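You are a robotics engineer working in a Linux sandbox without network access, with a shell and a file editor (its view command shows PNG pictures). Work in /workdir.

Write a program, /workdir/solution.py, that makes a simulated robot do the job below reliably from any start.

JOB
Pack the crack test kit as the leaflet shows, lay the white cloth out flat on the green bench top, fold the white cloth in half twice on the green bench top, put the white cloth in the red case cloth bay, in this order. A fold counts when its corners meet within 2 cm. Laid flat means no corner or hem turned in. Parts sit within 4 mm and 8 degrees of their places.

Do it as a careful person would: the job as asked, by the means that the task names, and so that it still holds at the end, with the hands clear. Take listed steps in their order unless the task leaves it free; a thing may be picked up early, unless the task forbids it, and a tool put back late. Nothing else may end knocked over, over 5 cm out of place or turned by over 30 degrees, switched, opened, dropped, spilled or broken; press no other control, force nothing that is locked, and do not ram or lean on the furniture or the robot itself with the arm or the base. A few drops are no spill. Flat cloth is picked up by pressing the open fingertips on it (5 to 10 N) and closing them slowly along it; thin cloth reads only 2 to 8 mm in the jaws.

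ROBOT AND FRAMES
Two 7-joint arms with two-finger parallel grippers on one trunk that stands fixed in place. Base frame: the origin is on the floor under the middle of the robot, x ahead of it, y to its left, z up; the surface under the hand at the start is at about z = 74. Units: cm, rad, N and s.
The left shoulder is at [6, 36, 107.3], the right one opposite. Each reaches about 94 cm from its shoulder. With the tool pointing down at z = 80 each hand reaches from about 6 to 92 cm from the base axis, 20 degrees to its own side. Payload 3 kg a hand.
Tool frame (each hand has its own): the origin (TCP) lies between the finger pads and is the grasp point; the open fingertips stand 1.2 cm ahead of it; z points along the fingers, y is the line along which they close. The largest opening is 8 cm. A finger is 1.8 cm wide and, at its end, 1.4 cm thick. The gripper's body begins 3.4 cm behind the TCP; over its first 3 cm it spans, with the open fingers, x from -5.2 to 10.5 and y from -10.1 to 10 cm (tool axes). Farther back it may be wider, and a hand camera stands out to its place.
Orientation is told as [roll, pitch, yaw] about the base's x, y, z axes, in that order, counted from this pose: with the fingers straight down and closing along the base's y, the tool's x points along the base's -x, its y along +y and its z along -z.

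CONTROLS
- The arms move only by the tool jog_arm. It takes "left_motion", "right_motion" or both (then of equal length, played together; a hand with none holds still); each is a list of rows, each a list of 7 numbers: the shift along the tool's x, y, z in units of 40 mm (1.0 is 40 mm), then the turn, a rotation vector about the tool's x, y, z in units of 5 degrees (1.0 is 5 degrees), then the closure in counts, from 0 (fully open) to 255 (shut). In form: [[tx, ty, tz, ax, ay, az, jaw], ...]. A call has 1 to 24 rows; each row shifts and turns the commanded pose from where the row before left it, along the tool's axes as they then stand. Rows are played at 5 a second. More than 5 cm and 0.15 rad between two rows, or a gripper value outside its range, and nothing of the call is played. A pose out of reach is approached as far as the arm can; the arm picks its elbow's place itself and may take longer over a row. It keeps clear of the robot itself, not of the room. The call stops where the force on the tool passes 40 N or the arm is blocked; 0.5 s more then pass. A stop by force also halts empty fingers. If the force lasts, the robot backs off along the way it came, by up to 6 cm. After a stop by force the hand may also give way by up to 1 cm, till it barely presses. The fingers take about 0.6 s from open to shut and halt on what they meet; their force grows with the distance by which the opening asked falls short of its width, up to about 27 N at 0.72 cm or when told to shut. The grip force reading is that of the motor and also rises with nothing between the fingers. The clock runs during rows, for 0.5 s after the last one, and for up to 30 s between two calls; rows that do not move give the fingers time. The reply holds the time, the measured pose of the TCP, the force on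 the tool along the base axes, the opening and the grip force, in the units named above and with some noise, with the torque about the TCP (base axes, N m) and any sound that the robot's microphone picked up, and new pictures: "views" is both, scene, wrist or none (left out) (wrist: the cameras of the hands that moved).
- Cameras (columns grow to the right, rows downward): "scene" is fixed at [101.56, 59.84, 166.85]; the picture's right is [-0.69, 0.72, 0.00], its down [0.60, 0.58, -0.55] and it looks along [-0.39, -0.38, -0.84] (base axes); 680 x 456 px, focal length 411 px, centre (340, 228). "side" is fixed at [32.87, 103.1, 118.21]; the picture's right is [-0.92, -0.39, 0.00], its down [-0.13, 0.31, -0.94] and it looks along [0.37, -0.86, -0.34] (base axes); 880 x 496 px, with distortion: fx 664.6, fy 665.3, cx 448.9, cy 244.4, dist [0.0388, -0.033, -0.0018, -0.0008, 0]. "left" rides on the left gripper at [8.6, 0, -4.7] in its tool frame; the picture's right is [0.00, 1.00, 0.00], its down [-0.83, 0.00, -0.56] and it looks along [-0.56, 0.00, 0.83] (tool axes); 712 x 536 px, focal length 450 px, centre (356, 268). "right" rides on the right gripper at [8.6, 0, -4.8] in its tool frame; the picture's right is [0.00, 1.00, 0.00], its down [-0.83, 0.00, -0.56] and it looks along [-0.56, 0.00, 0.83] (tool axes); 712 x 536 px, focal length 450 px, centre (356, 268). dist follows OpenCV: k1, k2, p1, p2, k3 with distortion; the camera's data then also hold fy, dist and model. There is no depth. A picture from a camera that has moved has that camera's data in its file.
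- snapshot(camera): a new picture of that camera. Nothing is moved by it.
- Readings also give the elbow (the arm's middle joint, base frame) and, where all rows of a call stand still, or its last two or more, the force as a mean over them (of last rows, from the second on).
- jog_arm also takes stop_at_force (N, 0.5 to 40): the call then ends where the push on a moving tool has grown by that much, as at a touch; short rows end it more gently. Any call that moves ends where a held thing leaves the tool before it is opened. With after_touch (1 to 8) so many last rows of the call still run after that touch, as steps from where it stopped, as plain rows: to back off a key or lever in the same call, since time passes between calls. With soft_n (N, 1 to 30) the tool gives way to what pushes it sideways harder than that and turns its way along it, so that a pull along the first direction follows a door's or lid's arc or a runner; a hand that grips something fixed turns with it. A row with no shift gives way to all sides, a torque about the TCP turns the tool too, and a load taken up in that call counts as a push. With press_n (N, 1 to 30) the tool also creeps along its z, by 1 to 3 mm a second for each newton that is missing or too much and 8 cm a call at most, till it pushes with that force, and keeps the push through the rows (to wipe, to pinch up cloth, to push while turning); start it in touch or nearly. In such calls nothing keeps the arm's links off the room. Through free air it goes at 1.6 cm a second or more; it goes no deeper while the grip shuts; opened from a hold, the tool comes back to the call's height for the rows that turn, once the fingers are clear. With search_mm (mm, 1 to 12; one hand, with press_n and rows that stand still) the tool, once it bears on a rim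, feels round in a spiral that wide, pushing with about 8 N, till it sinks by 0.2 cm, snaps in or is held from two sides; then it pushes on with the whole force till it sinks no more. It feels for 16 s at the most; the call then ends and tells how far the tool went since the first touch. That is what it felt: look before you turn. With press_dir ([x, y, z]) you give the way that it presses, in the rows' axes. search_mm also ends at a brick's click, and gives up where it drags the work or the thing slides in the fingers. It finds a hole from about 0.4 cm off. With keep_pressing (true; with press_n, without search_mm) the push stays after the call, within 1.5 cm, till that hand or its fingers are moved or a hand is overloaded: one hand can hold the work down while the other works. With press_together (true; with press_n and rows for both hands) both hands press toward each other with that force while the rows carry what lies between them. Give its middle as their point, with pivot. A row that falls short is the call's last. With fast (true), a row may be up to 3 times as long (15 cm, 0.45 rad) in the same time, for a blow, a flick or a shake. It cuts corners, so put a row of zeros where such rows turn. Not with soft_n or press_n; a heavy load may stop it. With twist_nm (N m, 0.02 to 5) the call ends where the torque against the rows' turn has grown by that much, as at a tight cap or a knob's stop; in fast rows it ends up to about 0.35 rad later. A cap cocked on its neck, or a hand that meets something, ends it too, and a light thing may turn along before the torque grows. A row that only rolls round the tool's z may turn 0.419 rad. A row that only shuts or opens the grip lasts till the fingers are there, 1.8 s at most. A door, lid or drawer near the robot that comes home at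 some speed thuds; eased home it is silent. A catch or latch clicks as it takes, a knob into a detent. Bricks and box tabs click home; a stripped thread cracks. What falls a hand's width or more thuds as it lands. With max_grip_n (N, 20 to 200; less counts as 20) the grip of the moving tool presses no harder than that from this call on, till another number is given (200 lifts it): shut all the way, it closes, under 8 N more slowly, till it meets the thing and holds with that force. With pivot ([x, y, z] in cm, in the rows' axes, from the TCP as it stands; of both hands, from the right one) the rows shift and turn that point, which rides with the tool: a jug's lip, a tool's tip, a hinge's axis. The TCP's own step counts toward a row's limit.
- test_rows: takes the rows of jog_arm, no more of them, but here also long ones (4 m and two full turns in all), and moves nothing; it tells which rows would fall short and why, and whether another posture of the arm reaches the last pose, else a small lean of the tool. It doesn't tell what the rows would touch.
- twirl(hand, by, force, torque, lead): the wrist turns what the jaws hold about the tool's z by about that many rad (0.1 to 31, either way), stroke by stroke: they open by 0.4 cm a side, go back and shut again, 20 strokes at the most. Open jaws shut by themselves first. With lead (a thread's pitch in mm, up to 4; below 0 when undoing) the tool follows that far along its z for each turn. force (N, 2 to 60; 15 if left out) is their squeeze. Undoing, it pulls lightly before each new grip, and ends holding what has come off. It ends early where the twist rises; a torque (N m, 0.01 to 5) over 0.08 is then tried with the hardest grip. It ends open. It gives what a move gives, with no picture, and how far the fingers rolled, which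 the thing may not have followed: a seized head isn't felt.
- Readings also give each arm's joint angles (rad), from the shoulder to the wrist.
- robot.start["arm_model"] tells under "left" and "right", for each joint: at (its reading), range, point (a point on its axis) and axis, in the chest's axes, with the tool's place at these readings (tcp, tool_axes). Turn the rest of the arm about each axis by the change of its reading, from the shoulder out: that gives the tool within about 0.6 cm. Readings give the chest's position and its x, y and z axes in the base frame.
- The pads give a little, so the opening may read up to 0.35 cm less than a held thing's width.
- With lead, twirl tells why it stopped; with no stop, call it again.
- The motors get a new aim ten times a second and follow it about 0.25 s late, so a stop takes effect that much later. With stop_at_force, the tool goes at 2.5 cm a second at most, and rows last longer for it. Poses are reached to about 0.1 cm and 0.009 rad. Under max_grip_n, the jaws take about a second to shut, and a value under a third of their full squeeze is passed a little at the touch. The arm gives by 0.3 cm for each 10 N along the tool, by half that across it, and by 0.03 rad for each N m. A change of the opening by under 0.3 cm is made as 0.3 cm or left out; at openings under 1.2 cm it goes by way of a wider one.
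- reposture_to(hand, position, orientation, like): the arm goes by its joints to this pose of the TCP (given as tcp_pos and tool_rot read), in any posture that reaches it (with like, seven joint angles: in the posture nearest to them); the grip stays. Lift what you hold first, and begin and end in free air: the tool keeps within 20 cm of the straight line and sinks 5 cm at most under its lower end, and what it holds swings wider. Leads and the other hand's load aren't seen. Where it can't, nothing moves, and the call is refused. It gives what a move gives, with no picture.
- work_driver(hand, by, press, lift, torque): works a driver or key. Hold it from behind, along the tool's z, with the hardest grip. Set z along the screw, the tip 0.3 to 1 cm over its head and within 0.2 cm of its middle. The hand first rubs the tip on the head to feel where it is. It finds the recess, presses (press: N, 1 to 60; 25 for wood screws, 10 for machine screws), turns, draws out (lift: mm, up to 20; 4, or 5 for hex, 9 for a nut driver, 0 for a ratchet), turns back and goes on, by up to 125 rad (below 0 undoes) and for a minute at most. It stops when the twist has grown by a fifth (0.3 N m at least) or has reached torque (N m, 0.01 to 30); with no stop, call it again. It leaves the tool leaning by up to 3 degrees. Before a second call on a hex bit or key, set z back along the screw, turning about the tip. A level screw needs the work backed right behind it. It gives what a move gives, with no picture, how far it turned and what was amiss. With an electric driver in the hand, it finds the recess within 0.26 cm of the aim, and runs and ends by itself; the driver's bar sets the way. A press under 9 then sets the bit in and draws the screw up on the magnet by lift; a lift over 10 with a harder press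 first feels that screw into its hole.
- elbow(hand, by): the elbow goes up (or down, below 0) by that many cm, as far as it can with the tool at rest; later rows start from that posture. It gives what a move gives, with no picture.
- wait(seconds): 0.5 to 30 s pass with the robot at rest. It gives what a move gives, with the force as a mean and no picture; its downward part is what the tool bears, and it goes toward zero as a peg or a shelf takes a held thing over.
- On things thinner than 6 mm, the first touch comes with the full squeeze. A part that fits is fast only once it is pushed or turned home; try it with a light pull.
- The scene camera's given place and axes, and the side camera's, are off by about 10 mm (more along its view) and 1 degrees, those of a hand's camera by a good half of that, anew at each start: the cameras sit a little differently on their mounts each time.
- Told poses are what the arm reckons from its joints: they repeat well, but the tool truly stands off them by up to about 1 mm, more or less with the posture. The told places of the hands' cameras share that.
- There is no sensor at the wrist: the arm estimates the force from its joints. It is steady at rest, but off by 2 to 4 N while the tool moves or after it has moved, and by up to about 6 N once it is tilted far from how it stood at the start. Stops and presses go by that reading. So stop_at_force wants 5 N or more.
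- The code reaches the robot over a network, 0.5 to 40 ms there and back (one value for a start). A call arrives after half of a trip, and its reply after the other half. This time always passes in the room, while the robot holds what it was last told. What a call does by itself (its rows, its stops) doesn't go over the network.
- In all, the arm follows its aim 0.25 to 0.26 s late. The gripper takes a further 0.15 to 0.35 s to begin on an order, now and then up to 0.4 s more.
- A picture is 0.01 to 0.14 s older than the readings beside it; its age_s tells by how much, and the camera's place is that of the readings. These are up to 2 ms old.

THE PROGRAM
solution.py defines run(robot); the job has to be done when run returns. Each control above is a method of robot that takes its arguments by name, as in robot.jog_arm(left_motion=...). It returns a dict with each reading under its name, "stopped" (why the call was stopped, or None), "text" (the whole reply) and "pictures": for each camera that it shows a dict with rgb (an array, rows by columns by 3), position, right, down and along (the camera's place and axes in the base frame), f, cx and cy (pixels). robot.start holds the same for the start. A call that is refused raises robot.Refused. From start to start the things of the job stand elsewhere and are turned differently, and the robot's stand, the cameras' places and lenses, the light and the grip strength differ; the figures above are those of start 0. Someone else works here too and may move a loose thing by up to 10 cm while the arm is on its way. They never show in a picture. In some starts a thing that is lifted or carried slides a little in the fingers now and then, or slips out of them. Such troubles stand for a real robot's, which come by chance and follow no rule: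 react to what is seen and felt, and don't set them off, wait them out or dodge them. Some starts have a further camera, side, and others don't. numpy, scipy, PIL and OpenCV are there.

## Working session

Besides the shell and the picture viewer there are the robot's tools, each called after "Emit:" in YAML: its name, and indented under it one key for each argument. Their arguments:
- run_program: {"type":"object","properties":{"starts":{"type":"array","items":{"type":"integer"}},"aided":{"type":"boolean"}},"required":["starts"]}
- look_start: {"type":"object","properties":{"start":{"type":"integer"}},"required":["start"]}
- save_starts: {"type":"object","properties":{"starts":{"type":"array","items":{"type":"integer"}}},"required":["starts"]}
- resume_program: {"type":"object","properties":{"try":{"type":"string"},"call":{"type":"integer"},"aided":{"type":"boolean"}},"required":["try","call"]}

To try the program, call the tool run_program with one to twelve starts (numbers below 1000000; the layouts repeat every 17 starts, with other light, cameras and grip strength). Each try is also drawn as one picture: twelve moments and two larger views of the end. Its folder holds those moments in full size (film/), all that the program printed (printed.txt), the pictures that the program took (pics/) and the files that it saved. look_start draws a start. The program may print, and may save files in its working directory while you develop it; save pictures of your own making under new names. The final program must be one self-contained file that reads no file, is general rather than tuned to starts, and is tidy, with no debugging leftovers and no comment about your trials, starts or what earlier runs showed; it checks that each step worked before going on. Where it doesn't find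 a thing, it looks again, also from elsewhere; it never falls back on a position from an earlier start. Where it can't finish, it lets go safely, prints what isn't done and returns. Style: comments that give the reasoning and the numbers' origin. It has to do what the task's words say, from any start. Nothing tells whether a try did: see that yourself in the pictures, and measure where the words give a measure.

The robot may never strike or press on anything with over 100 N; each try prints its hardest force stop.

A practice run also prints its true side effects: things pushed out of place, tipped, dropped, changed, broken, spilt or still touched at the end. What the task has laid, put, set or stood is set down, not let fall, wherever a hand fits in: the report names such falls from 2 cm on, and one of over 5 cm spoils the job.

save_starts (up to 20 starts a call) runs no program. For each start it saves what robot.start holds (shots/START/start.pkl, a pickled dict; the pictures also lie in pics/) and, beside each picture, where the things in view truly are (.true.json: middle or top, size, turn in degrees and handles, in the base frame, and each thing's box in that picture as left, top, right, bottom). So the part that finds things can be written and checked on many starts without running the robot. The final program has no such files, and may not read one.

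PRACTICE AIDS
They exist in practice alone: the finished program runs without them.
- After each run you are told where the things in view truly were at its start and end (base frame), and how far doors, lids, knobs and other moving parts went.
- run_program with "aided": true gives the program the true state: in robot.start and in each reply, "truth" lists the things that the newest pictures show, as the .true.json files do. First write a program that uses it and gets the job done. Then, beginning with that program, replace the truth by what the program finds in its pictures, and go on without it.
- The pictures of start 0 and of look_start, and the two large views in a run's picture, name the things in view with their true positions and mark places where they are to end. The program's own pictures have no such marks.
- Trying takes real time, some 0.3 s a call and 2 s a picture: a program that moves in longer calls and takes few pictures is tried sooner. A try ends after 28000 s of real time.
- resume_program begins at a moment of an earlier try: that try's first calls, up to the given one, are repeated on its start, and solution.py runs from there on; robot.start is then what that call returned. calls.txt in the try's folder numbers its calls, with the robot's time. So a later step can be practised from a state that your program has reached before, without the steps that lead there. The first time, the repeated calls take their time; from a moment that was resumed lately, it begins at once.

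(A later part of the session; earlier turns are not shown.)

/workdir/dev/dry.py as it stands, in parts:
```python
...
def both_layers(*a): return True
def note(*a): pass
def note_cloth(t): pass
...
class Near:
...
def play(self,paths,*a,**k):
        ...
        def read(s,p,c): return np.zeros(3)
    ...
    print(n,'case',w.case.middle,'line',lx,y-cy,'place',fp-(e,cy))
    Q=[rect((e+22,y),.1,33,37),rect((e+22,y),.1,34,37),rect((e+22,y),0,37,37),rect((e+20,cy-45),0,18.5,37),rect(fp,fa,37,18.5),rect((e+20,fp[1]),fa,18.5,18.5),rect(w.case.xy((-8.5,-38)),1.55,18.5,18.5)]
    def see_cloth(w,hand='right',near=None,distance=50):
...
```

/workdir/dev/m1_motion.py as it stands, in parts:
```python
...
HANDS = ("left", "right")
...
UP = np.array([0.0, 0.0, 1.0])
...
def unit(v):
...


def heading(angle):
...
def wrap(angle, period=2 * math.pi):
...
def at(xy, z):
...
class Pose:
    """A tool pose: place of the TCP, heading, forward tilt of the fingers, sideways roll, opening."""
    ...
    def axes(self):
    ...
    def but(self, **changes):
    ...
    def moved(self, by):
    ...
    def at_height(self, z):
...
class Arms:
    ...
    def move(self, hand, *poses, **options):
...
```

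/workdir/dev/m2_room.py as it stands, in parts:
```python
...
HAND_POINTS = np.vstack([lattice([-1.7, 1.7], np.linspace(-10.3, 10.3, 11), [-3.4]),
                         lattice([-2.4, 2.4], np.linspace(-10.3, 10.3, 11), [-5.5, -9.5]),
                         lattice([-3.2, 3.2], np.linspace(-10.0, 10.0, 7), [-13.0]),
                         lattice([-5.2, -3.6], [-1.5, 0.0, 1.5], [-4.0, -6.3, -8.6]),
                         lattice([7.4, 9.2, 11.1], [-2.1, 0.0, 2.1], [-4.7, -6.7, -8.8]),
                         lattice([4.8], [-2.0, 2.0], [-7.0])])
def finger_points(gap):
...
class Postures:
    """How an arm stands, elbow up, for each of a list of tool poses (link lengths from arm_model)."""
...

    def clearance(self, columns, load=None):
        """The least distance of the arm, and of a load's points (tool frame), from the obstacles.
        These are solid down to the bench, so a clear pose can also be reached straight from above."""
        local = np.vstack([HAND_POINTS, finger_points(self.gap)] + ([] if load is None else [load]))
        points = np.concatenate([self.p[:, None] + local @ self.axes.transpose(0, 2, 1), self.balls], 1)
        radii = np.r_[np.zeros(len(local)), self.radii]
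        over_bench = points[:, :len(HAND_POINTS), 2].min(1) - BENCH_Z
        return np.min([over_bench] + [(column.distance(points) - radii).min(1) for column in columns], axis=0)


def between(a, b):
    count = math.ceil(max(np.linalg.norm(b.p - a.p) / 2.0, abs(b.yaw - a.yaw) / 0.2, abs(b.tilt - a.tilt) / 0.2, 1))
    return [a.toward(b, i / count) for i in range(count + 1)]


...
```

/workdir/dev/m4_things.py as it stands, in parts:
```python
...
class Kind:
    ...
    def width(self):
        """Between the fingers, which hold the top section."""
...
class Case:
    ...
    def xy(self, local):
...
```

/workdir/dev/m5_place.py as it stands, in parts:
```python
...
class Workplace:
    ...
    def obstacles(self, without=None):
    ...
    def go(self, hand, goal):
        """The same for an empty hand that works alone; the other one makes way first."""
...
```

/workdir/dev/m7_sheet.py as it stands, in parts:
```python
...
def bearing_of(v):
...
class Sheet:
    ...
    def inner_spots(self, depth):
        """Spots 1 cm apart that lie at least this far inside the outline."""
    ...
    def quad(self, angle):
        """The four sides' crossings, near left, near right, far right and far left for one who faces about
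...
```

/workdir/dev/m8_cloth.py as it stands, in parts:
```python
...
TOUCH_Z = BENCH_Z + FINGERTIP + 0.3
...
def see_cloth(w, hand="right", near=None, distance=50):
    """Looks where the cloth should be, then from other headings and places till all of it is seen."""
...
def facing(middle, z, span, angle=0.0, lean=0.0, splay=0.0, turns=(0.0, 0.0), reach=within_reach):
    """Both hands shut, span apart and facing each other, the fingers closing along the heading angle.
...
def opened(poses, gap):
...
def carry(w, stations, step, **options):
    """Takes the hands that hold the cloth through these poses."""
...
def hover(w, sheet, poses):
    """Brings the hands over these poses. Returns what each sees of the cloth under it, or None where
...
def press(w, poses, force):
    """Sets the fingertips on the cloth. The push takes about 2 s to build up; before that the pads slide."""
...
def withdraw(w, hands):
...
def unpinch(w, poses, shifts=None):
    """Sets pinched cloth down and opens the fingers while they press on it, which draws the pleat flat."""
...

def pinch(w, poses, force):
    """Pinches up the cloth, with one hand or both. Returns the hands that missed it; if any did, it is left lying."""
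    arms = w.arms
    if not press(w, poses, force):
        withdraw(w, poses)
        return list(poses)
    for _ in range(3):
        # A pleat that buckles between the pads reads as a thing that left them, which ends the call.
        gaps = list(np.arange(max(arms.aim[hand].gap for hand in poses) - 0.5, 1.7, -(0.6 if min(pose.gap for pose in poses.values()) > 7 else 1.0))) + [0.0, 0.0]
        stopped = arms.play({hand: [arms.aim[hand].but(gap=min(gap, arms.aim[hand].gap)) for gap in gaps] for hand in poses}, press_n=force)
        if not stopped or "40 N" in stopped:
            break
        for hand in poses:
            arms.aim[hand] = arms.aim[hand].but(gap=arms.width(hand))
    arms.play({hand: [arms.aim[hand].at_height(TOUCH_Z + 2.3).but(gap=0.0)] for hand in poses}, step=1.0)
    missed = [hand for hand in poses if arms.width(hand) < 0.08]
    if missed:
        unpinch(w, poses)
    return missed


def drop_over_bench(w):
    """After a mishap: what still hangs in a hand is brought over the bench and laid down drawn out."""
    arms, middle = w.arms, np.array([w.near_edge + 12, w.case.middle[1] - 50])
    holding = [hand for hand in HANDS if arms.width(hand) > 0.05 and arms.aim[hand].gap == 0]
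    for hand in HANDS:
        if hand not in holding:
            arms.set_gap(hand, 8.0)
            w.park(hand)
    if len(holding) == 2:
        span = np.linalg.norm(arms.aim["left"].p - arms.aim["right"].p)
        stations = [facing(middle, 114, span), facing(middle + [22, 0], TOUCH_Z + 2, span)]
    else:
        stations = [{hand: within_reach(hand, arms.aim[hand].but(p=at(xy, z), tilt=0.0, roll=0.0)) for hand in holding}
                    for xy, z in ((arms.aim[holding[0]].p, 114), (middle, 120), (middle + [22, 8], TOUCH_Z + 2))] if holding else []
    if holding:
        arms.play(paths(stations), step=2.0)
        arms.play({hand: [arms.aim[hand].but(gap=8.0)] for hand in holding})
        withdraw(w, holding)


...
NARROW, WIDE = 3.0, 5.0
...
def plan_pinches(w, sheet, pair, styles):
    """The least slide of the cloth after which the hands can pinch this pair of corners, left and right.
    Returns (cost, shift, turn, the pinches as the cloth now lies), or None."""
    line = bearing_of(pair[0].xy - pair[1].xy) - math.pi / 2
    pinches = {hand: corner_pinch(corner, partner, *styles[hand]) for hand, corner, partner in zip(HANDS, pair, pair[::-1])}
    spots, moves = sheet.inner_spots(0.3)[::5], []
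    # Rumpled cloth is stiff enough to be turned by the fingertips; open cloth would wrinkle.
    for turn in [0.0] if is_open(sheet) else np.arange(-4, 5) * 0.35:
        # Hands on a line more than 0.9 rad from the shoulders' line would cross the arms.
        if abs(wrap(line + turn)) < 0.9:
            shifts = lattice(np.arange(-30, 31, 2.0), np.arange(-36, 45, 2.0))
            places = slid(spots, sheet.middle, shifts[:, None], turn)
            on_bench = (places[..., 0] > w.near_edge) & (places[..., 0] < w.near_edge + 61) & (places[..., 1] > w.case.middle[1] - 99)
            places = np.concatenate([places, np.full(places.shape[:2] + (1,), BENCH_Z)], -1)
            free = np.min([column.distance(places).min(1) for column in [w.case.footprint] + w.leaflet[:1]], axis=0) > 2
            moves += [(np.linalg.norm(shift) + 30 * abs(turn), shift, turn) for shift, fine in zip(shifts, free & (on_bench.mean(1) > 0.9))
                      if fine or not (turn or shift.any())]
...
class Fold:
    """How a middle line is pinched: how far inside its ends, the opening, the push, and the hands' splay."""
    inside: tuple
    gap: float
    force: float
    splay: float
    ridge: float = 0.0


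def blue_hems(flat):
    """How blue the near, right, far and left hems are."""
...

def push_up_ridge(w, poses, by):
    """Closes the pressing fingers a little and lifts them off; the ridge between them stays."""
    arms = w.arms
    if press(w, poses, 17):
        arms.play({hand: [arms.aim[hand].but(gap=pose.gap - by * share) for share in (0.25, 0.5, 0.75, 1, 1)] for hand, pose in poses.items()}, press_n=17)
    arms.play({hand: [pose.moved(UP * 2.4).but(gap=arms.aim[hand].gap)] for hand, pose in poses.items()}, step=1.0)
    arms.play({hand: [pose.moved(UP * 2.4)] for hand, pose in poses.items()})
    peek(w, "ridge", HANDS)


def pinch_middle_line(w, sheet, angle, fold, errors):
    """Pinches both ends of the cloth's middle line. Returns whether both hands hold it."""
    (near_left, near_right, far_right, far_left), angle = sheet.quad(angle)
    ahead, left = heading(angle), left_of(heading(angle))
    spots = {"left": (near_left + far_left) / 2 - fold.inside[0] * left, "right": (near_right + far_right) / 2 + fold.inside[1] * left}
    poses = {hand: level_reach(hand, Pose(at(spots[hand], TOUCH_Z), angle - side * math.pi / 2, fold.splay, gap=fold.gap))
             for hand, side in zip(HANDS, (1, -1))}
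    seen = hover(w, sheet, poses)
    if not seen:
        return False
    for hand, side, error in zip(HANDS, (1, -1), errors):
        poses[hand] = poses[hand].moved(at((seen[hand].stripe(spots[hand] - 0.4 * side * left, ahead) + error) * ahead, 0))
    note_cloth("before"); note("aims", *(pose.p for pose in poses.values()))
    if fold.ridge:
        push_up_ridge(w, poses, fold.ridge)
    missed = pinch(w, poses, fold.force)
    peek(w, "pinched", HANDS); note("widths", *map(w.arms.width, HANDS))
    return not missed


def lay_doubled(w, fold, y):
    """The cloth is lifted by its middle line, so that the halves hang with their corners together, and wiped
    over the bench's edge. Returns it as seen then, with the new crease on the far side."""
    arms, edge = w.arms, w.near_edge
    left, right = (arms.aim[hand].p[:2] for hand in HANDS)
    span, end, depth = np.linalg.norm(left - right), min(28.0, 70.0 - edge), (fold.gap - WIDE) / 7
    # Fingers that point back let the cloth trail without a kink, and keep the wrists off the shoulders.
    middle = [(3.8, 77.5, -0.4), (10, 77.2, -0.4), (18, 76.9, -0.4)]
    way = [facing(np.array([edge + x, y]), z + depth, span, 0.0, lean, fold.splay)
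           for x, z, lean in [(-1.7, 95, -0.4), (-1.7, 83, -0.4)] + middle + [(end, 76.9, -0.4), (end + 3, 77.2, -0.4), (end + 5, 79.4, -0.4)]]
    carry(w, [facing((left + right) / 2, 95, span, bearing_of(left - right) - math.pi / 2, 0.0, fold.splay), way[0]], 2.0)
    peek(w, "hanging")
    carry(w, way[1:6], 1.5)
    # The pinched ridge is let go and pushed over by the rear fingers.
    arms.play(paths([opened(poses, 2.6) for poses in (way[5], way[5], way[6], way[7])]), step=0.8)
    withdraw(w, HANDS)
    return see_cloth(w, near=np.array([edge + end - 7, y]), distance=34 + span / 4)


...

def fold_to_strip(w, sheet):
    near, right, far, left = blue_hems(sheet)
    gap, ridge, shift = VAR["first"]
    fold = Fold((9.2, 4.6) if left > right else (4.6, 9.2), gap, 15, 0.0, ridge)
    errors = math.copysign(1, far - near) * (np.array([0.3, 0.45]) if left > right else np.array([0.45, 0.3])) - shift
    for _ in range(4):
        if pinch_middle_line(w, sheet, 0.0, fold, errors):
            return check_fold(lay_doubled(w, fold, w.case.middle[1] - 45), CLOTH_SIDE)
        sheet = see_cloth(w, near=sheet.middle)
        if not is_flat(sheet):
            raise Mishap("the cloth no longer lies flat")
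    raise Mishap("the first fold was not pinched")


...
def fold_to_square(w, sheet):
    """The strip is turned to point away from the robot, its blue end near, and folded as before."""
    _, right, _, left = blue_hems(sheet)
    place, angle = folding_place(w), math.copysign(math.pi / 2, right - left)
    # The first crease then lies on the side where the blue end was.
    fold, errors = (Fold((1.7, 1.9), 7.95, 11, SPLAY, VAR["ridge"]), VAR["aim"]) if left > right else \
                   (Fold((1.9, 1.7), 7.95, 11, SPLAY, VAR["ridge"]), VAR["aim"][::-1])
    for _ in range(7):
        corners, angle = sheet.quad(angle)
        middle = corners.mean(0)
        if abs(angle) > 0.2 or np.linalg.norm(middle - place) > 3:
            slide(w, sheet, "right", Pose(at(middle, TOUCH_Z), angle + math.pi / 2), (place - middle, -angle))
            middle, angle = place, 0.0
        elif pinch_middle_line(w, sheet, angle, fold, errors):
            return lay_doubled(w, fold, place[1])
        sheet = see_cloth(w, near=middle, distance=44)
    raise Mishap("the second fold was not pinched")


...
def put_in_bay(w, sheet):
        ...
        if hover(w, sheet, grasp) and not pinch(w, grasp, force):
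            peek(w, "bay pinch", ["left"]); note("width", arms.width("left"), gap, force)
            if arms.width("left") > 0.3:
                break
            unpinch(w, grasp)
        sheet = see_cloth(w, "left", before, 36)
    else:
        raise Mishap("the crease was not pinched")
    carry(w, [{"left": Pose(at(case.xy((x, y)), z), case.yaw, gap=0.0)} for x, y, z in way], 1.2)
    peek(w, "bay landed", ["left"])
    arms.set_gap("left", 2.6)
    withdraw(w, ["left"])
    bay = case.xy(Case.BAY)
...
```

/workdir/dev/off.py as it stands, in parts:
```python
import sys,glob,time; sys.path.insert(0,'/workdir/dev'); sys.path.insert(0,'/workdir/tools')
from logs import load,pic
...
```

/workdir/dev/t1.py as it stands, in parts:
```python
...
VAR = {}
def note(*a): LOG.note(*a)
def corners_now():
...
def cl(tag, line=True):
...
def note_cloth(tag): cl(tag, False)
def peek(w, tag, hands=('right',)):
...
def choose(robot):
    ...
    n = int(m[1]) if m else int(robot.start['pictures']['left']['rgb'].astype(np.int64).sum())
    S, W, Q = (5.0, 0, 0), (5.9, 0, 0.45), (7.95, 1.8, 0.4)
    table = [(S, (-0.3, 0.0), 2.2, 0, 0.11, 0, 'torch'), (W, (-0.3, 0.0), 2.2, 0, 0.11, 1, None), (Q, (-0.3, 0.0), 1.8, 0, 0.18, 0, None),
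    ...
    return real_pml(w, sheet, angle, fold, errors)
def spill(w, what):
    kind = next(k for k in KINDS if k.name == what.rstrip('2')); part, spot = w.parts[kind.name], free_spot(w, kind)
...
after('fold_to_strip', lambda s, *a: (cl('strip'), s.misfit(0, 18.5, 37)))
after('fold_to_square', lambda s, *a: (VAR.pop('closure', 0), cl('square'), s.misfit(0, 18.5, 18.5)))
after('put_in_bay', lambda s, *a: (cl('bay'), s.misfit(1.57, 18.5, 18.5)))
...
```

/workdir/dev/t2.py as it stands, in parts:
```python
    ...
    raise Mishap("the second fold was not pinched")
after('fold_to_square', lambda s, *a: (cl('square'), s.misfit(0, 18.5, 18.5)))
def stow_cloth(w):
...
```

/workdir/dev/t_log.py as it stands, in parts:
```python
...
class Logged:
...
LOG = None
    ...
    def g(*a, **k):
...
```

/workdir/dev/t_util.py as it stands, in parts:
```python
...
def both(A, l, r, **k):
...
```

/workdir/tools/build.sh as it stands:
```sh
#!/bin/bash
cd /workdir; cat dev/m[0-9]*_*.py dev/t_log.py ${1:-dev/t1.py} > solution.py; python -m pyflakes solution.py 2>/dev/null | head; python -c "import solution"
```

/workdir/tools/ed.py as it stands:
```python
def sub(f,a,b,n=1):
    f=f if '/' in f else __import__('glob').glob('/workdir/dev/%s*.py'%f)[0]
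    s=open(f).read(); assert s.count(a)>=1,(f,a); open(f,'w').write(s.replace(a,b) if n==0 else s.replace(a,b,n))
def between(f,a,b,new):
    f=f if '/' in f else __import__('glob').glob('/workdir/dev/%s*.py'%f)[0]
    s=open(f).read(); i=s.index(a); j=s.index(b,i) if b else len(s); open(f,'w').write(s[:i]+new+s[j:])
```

```bash
cd /workdir; cp dev/m8_cloth.py dev/m8_068.bak; python - <<'E'
import sys; sys.path.insert(0,'/workdir/tools')
from ed import *
# --- pinch split into a shared closing helper
between('m8','def pinch(w, poses, force):','def drop_over_bench','''def close_fingers(w, hands, to, step, **options):
    """Closes them by steps; the last 1.7 cm go in one, as short steps there end in a weak grip."""
    arms = w.arms
    for _ in range(3):
        gaps = [*np.arange(max(arms.aim[hand].gap for hand in hands) - 0.5, max(to + 0.3, 1.7), -step), to, to]
        stopped = arms.play({hand: [arms.aim[hand].but(gap=min(gap, arms.aim[hand].gap)) for gap in gaps] for hand in hands}, **options)
        # A pleat that buckles between the pads reads as a thing that left them, which ends the call.
        if not stopped or "40 N" in stopped:
            break
        for hand in hands:
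            arms.aim[hand] = arms.aim[hand].but(gap=arms.width(hand))


def pinch(w, poses, force, lift_off=0.0):
    """Pinches up the cloth, with one hand or both. Returns the hands that missed it; if any did, it is left lying.
    From the opening lift_off on, the fingers close a little above the bench, on the flanks of the pleat."""
    arms = w.arms
    if not press(w, poses, force):
        withdraw(w, poses)
        return list(poses)
    close_fingers(w, poses, lift_off, 0.6 if min(pose.gap for pose in poses.values()) > 7 else 1.0, press_n=force)
    if lift_off:
        arms.play({hand: [pose.moved(UP * VAR["rise"]).but(gap=lift_off)] for hand, pose in poses.items()}, step=0.5)
        peek(w, "gathered", poses)
        close_fingers(w, poses, 0.0, 0.8)
    arms.play({hand: [arms.aim[hand].at_height(TOUCH_Z + 2.3).but(gap=0.0)] for hand in poses}, step=1.0)
    missed = [hand for hand in poses if arms.width(hand) < 0.08]
    if missed:
        unpinch(w, poses)
    return missed


''')
between('m8','def push_up_ridge','def pinch_middle_line','''def push_up_ridge(w, poses, by):
    """Closes the pressing fingers a little and lifts them off; the ridge between them stays."""
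    arms, gap = w.arms, VAR["ridge_gap"]
    if press(w, opened(poses, gap), 20):
        arms.play({hand: [arms.aim[hand].but(gap=gap - by * share) for share in (0.25, 0.5, 0.75, 1, 1)] for hand in poses}, press_n=20)
    arms.play({hand: [pose.moved(UP * 2.4).but(gap=arms.aim[hand].gap)] for hand, pose in poses.items()}, step=1.0)
    arms.play({hand: [pose.moved(UP * 2.4)] for hand, pose in poses.items()})
    peek(w, "ridge", HANDS)


def inch_top_layer(w, poses, by, force=11):
    """Moves the top layer alone by a level vector along which the fingers close. So close together they buckle no
    other layer: the rear one brings up a ridge while the front one stands, then the front one draws it out."""
    arms, far = w.arms, np.linalg.norm(by)
    if press(w, poses, force):
        rows, shares = {}, np.clip(np.arange(-1, 15) / 6, 0, 2)
        for hand, pose in poses.items():
            rows[hand] = [arms.aim[hand].moved(at(way * by / 2, 0)).but(gap=pose.gap - far * (1 - abs(share - 1))) for way, share in zip(shares, shares[1:])]
        arms.play(rows, step=9.0, press_n=force)
    withdraw(w, poses)


''')
sub('m8','missed = pinch(w, poses, fold.force)\n','missed = pinch(w, poses, fold.force, fold.lift_off)\n')
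sub('m8','    ridge: float = 0.0\n','    ridge: float = 0.0\n    lift_off: float = 0.0\n')
between('m8','def fold_to_strip','    for _ in range(4):','''def fold_to_strip(w, sheet):
    near, right, far, left = blue_hems(sheet)
    fold = Fold((6.9, 4.6) if left > right else (4.6, 6.9), WIDE, 15, 0.0)
    errors = math.copysign(1, far - near) * (np.array([0.3, 0.45]) if left > right else np.array([0.45, 0.3]))
''')
between('m8','    fold, errors = (Fold((1.7, 1.9)','    for _ in range(7)','''    order = 1 if left > right else -1
    fold, errors = Fold(VAR["inside"][::order], 7.95, 11, VAR["splay"], VAR["ridge"], VAR["lift_off"]), VAR["aim"][::order]
    if VAR["inch"]:
        corners, square = sheet.quad(0.0)
        poses = opened(facing(corners.mean(0) + 0.3 * heading(square), TOUCH_Z, 19, square, reach=level_reach), 4.8)
        if hover(w, sheet, poses):
            inch_top_layer(w, poses, VAR["inch"] * heading(square))
            sheet = see_cloth(w, near=sheet.middle, distance=44)
            note_cloth("inched")
''')
sub('m8','''    carry(w, [facing((left + right) / 2, 95, span''','''    if fold.splay and VAR["lean"]:
        for index, poses in enumerate(way):
            spot = (poses["left"].p + poses["right"].p) / 2
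            if index < 5:
                poses["left"] = facing(spot[:2], spot[2] + 1.0, span, 0.0, -0.62, fold.splay)["left"]
                options = [facing(spot[:2], spot[2], span, 0.0, lean, fold.splay, reach=lambda hand, pose: pose)["right"] for lean in np.arange(0.4, -0.41, -0.1)]
                fine = Postures("right", options).spare > 1.5
                poses["right"] = options[fine.argmax()] if fine.any() else poses["right"]
        note("leans", [round(poses["right"].roll, 2) for poses in way])
    carry(w, [facing((left + right) / 2, 95, span''')
sub('m8','''    carry(w, [{"left": Pose(at(case.xy((x, y)), z), case.yaw, gap=0.0)} for x, y, z in way], 1.2)''',
'''    carry(w, [{"left": Pose(at(case.xy((x, y)), z), case.yaw, roll=lean * VAR["carry"], gap=0.0)} for (x, y, z), lean in zip(way, (0.6, 1, 1, 0.6, 0, 0))], 1.2)''')
# --- two hands must not be sent to pinches that are too close
sub('m8','''    spots, moves = sheet.inner_spots(0.3)[::5], []
''','''    spots, moves = sheet.inner_spots(0.3)[::5], []
    if Postures("left", [pinches["left"]]).distance(Postures("right", [pinches["right"]])) < 0.5:
        return None
''')
sub('m2','''

def between(a, b):''','''
    def distance(self, other):
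        """How far the hand and wrist are from those of the other arm, each in its first pose."""
        (mine, my_radii), (its, its_radii) = (arm.body() for arm in (self, other))
        return (np.linalg.norm(mine[0][:, None] - its[0], axis=-1) - my_radii[:, None] - its_radii).min()


def between(a, b):''')
between('m2','    def clearance(self','        over_bench','''    def body(self, load=None):
        """Balls that cover the arm and a load's points (tool frame): their places in each pose, and their radii."""
        local = np.vstack([HAND_POINTS, finger_points(self.gap)] + ([] if load is None else [load]))
        points = np.concatenate([self.p[:, None] + local @ self.axes.transpose(0, 2, 1), self.balls], 1)
        return points, np.r_[np.zeros(len(local)), self.radii]

    def clearance(self, columns, load=None):
        """The least distance from the obstacles. These are solid down to the bench, so a clear pose
        can also be reached straight from above."""
        points, radii = self.body(load)
''')
E
grep -n "roll" dev/m6_pack.py | head -5; cat > /tmp/q.py <<'E'
import sys; sys.path.insert(0,'/workdir')
src=''.join(open('/workdir/dev/'+f).read() for f in sorted(__import__('os').listdir('/workdir/dev')) if f[0]=='m' and f[1].isdigit() and f.endswith('.py'))
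exec(src)
p=Pose(np.zeros(3),0.0,roll=0.3); print('fingers with roll +.3',p.axes[:,2])
print('177', Postures('left',[Pose(at((63.8,-15),75.5),-1.5,gap=5)]).distance(Postures('right',[Pose(at((55.4,-24.3),75.5),.16,gap=5)])))
for span in (12,13,15,19,25):
  for sp in (0,.2,.3):
    f=facing(np.array([56.,-15]),75.5,span,0,0,sp); print(span,sp,'%.1f'%Postures('left',[f['left']]).distance(Postures('right',[f['right']])),end=' | ')
  print()
import glob,re
for d in sorted(glob.glob('/workdir/runs/06[3478]_start*')):
    for l in open(d+'/notes.txt'):
        if 'plan_lift' in l:
            m=re.findall(r'P\[([^\]]*)\] y(\S+) t\S+ r\S+ g([\d.]+)',l)
            P=[Pose(np.array(eval(a)),float(b),gap=float(c)) for a,b,c in m]
            print('%.1f'%Postures('left',[P[0]]).distance(Postures('right',[P[1]])),end=' ')
E
python /tmp/q.py
```

```text
fingers with roll +.3 [ 0.          0.29552021 -0.95533649]
177 0.03507711739884074
12 0 1.6 | 12 0.2 2.7 | 12 0.3 4.4 | 
13 0 2.6 | 13 0.2 3.5 | 13 0.3 5.4 | 
15 0 4.6 | 15 0.2 5.2 | 15 0.3 7.4 | 
19 0 7.2 | 19 0.2 9.1 | 19 0.3 11.3 | 
25 0 11.8 | 25 0.2 14.3 | 25 0.3 16.4 | 
4.3 4.0 3.7 3.9 4.1 3.9 4.1 3.7 3.8 3.7 4.0 3.9 4.1 4.1 4.0 3.8 3.9 3.9 4.0 3.8 3.7 3.9 4.1 3.8 3.9 4.1 3.8 4.0 3.7 3.7 3.8 3.8 3.9 3.9 4.1 4.7 13.0 13.7 12.5 12.7 12.9 3.8 3.7 3.9 3.9 3.7 3.9 3.8 4.0 3.8 4.0 3.9 3.9 3.8 4.1 3.7 4.1 3.9 4.0 4.0 3.8 4.0 3.7 4.0 3.7 3.9 3.8 3.6 3.9 3.7 3.9 3.6 4.1 4.0 3.9 4.0 3.8 3.8 3.9 3.7 3.3 3.8 3.9 4.0 3.9 4.0 4.1 3.8 4.0 3.9 4.0 3.8 4.0 3.9 4.1 2.6 2.8 0.2 0.2 0.0 0.1 0.1 0.3 4.0 3.8 3.9 
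```

```bash
cd /workdir; python - <<'E'
import sys; sys.path.insert(0,'/workdir/tools')
from ed import *
sub('m8','pinches["right"]])) < 0.5:','pinches["right"]])) < 2.0:')
between('m8','    arms, far = w.arms, np.linalg.norm(by)','    withdraw(w, poses)\n\n\ndef pinch_middle_line','''    arms, far = w.arms, np.linalg.norm(by)
    if press(w, poses, force):
        shares = [0, 1 / 3, 2 / 3, 1, 1, 1, 2 / 3, 1 / 3, 0, 0, 0, 0]
        arms.play({hand: [arms.aim[hand].moved(at(0.42 * (row + 1) * by / far, 0)).but(gap=pose.gap - far * share) for row, share in enumerate(shares)]
                   for hand, pose in poses.items()}, step=9.0, press_n=force)
''')
between('/workdir/dev/t1.py','    S, W, Q =','def spill','''    #        lift_off rise ridge rgap inch lean inside     addon carry
    table = [(4.8, 0.9, 2.6, 7.0, 0.0, 0, (1.7, 1.9), 'squeeze', 0.6), (4.8, 0.9, 2.6, 7.0, 1.4, 0, (1.7, 1.9), 'inch', 0.6), (4.8, 0.9, 2.6, 7.0, 0.0, 1, (1.7, 1.9), 'inch', 0.0),
             (4.8, 0.9, 2.6, 7.0, 1.4, 1, (1.7, 1.9), 'squeeze', 0.6), (3.4, 0.9, 2.6, 7.0, 0.0, 0, (1.7, 1.9), 'inch', 0.6), (3.4, 0.9, 2.6, 7.0, 1.4, 0, (4.4, 1.5), 'squeeze', 0.0),
             (3.4, 0.9, 2.6, 7.0, 0.0, 1, (1.7, 1.9), 'squeeze', 0.6), (4.8, 0.9, 2.6, 7.0, 0.0, 0, (4.4, 1.5), 'inch', 0.6), (3.4, 1.7, 2.6, 7.0, 0.0, 0, (1.7, 1.9), 'squeeze', 0.0),
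             (3.4, 1.7, 2.6, 7.0, 1.4, 1, (1.7, 1.9), 'inch', 0.6), (0.0, 0.0, 1.9, 7.0, 0.0, 1, (1.7, 1.9), 'squeeze', 0.6), (4.8, 0.9, 2.6, 7.0, 1.4, 0, (4.4, 1.5), 'inch', 0.6)]
    row = table[(n - 179) % 12]
    VAR.update(dict(zip(('lift_off', 'rise', 'ridge', 'ridge_gap', 'inch', 'lean', 'inside', 'addon', 'carry'), row)))
    VAR.update({'aim': (-0.2, -0.2), 'roll': 0.18, 'spill': None, 'splay': 0.3 if row[6][0] > 3 else 0.2, 'bay': [(5.4, 4.6, 10), (5.4, 4.6, 16), (5.4, 4.6, 16)]})
    LOG.note('VAR', VAR, os.getcwd()); LOG.line = 'off%.1f up%.1f inch%.1f lean%d in%.1f %s carry%.1f' % (row[0], row[1], row[4], row[5], row[6][0], row[7], row[8])
def addon(w, sheet):
    c = corners_now()[1][:, :2]; mean = c.mean(0); inward = unit(sheet.middle - mean); arms = w.arms
    if VAR['addon'] == 'squeeze':
        pose = Pose(at(mean + 0.8 * inward, TOUCH_Z - 0.25), bearing_of(inward), gap=7.5)
        if not w.go('right', pose.at_height(84)) and press(w, {'right': pose}, 4):
            close_fingers(w, ['right'], 2.2, 0.6, press_n=4); peek(w, 'squeezed')
            arms.move('right', pose.moved(UP * 1.0).but(gap=3.5), pose.moved(UP * 3).but(gap=3.5), step=0.7)
        withdraw(w, ['right'])
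    else:
        by = c[1:].mean(0) - c[0]; by *= np.clip(np.linalg.norm(by), 1.2, 1.8) / np.linalg.norm(by)
        pose = Pose(at(mean + 9.8 * inward, TOUCH_Z + 0.3), wrap(bearing_of(by) - math.pi / 2 - 0.5, math.pi) + 0.5, gap=4.6); note('by', by)
        if not w.go('right', pose.at_height(84)):
            inch_top_layer(w, {'right': pose}, by)
    sheet = see_cloth(w, near=sheet.middle, distance=38); cl('addon')
    return sheet
real_bay = put_in_bay
def put_in_bay(w, sheet):
    return real_bay(w, addon(w, sheet))
''')
sub('/workdir/dev/t1.py',"(VAR.pop('closure', 0), cl('square')","(cl('square')")
E
bash tools/build.sh; sed -i 's/^VAR=.*/VAR={"bay":[(5.4,4.6,10)],"inside":(4.4,1.5),"ridge":2.6,"ridge_gap":7,"lift_off":4.8,"rise":.9,"inch":1.4,"lean":1,"splay":.3,"aim":(-.2,-.2),"roll":.18,"carry":.6}/; s/^def note(\*a): pass/def note(*a): a[0]=="leans" and print(*a)/' dev/dry.py; sed -i 's/rect((e+20,cy-45),0,18.5,37),/rect((e+20,cy-45),0,18.5,37),rect((e+25,cy-45),0,18.5,37),/' dev/dry.py; timeout 200 python dev/dry.py "[0,1,3,8,11,14,15]" 2>&1 | tail -50
```

```text
0 case [60.5 35. ] line 34.0 -54.0 place [ 22.5 -38. ]
leans [np.float64(-0.0), np.float64(0.21), np.float64(0.21), np.float64(0.21), np.float64(0.1), np.float64(0.42), np.float64(0.42), np.float64(0.42)]
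  rows 1053.0
1 case [55.5 25. ] line 34.0 -43.0 place [ 22.5 -38. ]
leans [np.float64(0.42), np.float64(0.42), np.float64(0.31), np.float64(0.21), np.float64(0.1), np.float64(0.42), np.float64(0.42), np.float64(0.42)]
  rows 1054.0
3 case [50.5 20. ] line 34.8 -43.0 place [ 26.8 -38. ]
   !! right ['lay_flat', 'spread'] spare -0.3 clear 2.7
leans [np.float64(0.62), np.float64(0.66), np.float64(0.42), np.float64(0.31), np.float64(0.21), np.float64(0.42), np.float64(0.42), np.float64(0.42)]
  rows 1061.0
8 case [65.5 35. ] line 31.0 -53.0 place [ 22.5 -38. ]
slide (array([-4.,  2.]), 0.0)
   !! left ['spread', 'unpinch'] spare -0.0 clear 2.4
leans [np.float64(-0.31), np.float64(-0.21), np.float64(0.21), np.float64(0.1), np.float64(-0.0), np.float64(0.42), np.float64(0.42), np.float64(0.37)]
   !! right ['fold_to_square', 'lay_doubled'] spare -3.7 clear 1.8
  rows 1054.0
11 case [60.5 20. ] line 34.0 -43.0 place [ 22.5 -43. ]
slide (array([-4., -2.]), 0.0)
   !! left ['spread', 'unpinch'] spare 0.3 clear -0.1
   !! left ['fold_to_strip', 'lay_doubled'] spare -0.2 clear 3.6
   !! left ['lay_doubled', 'withdraw'] spare -0.0 clear 5.7
leans [np.float64(0.21), np.float64(0.31), np.float64(0.21), np.float64(0.1), np.float64(0.1), np.float64(0.42), np.float64(0.42), np.float64(0.42)]
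   !! left ['fold_to_square', 'lay_doubled'] spare -0.5 clear 1.2
   !! left ['lay_doubled', 'withdraw'] spare -0.3 clear 3.4
  rows 1081.0
14 case [45.5 35. ] line 39.8 -43.0 place [ 31.8 -38. ]
   !! right ['fold_to_strip', 'lay_doubled'] spare -0.0 clear 1.6
leans [np.float64(0.48), np.float64(0.48), np.float64(-0.0), np.float64(0.31), np.float64(0.31), np.float64(0.42), np.float64(0.42), np.float64(0.42)]
   !! right ['fold_to_square', 'lay_doubled'] spare -4.6 clear 1.8
   !! right ['see_cloth', 'look_at'] spare -0.8 clear 17.4
   !! left ['put_in_bay'] spare -0.7 clear 1.6
  rows 1031.0
15 case [55.5 40. ] line 34.0 -54.0 place [ 22.5 -38. ]
leans [np.float64(0.1), np.float64(0.31), np.float64(0.31), np.float64(0.21), np.float64(0.1), np.float64(0.42), np.float64(0.42), np.float64(0.42)]
   !! left ['pinch', 'press'] spare -0.6 clear 4.5
   !! left ['pinch', 'press'] spare -0.8 clear 3.9
   !! left ['pinch', 'press'] spare -0.8 clear 3.9
   !! left ['pinch', 'close_fingers'] spare -0.8 clear 3.9
   !! left ['put_in_bay', 'pinch'] spare -0.6 clear 4.5
  rows 1038.0
```

```bash
cd /workdir; cat > /tmp/q.py <<'E'
import sys; sys.path.insert(0,'/workdir')
src=''.join(open('/workdir/dev/'+f).read() for f in sorted(__import__('os').listdir('/workdir/dev')) if f[0]=='m' and f[1].isdigit() and f.endswith('.py'))
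exec(src)
np.set_printoptions(precision=1,suppress=True,linewidth=200)
for e,y in ((39.2,-3),(29.2,-18),(24.2,-3),(44.2,-3)):
  for x in (3.8,10,18):
    o=[facing(np.array([e+x,y]),77.2,15,0,l,.2,reach=lambda h,p:p)['right'] for l in np.arange(-.4,.61,.1)]; P=Postures('right',o)
    print(e,y,x,P.spare,P.elbow_spare[[0,-3]])
E
python /tmp/q.py
```

```text
39.2 -3 3.8 [ 4.   2.7  1.4  0.1 -1.2  2.2  0.8 -0.6 -2.1 -3.5 -0.2] [16.1  5. ]
39.2 -3 10 [ 5.   3.6  2.3  0.9 -0.4  3.3  1.9  0.4 -1.  -2.4 -3.9] [21.4  9.6]
39.2 -3 18 [ 6.4  5.   3.6  2.2  0.7  4.8  3.3  1.9  0.4 -1.  -2.4] [15.8 16.1]
29.2 -18 3.8 [  2.5   0.9  -0.3  -0.8  -5.2 -10.7  -7.3  -7.7  -7.6  -8.5 -10.4] [ 2.5 -7.6]
29.2 -18 10 [  3.4   2.1   0.9  -0.2  -1.1  -9.  -11.1  -3.1  -4.5  -6.4  -8.2] [ 8.  -3.4]
29.2 -18 18 [ 4.6  3.3  1.9  0.6 -0.5 -3.5 -9.4 -0.7 -2.5 -4.2 -5.9] [15.5  3. ]
24.2 -3 3.8 [  2.2   1.1  -0.1  -2.7  -2.4  -3.2  -3.8  -4.1   0.6 -10.9 -11.1] [4.9 5.4]
24.2 -3 10 [  2.9   1.7   0.4  -0.8  -6.8   0.6  -0.8  -2.1  -3.5   0.1 -11.5] [ 9.1 -0.8]
24.2 -3 18 [ 3.9  2.6  1.3  0.  -1.2  2.   0.6 -0.8 -2.2 -3.6 -0.3] [15.4  4.4]
44.2 -3 3.8 [  4.8   3.5   2.1   0.7  -0.6   3.1   1.6   0.2  -1.2  -2.6 -11.7] [20.3  8.7]
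44.2 -3 10 [ 5.8  4.5  3.1  1.7  0.3  4.2  2.8  1.3 -0.1 -1.5 -3. ] [18.5 13.6]
44.2 -3 18 [ 7.3  6.   4.5  3.1  1.6  5.7  4.3  2.8  1.4 -0.  -1.4] [11.2 20.4]
```

```bash
cd /workdir; python - <<'E'
import sys; sys.path.insert(0,'/workdir/tools')
from ed import *
between('m8','    if fold.splay and VAR["lean"]:','    carry(w, [facing((left + right) / 2, 95, span','')
between('/workdir/dev/t1.py','    table = [','    row = table','''    E, I = (1.7, 1.9), (4.4, 1.5)
    table = [(4.8, 0.9, 2.6, 7.0, 0.0, 0, E, 'squeeze', 0.6), (4.8, 0.9, 2.6, 7.0, 1.4, 0, E, 'inch', 0.6), (4.8, 0.9, 2.6, 7.0, 0.0, 0, I, 'inch', 0.0),
             (4.8, 0.9, 2.6, 7.0, 1.4, 0, I, 'squeeze', 0.6), (3.4, 0.9, 2.6, 7.0, 0.0, 0, E, 'inch', 0.6), (3.4, 0.9, 2.6, 7.0, 1.4, 0, I, 'squeeze', 0.0),
             (3.4, 0.9, 2.6, 7.0, 0.0, 0, I, 'squeeze', 0.6), (3.4, 0.9, 2.6, 7.0, 1.4, 0, E, 'inch', 0.6), (3.4, 1.7, 2.6, 7.0, 0.0, 0, E, 'squeeze', 0.0),
             (3.4, 1.7, 2.6, 7.0, 1.4, 0, E, 'inch', 0.6), (0.0, 0.0, 1.9, 7.0, 0.0, 0, I, 'squeeze', 0.6), (4.8, 0.4, 2.6, 7.0, 0.0, 0, E, 'inch', 0.6)]
''')
E
bash tools/build.sh
```

```text
(no output)
```

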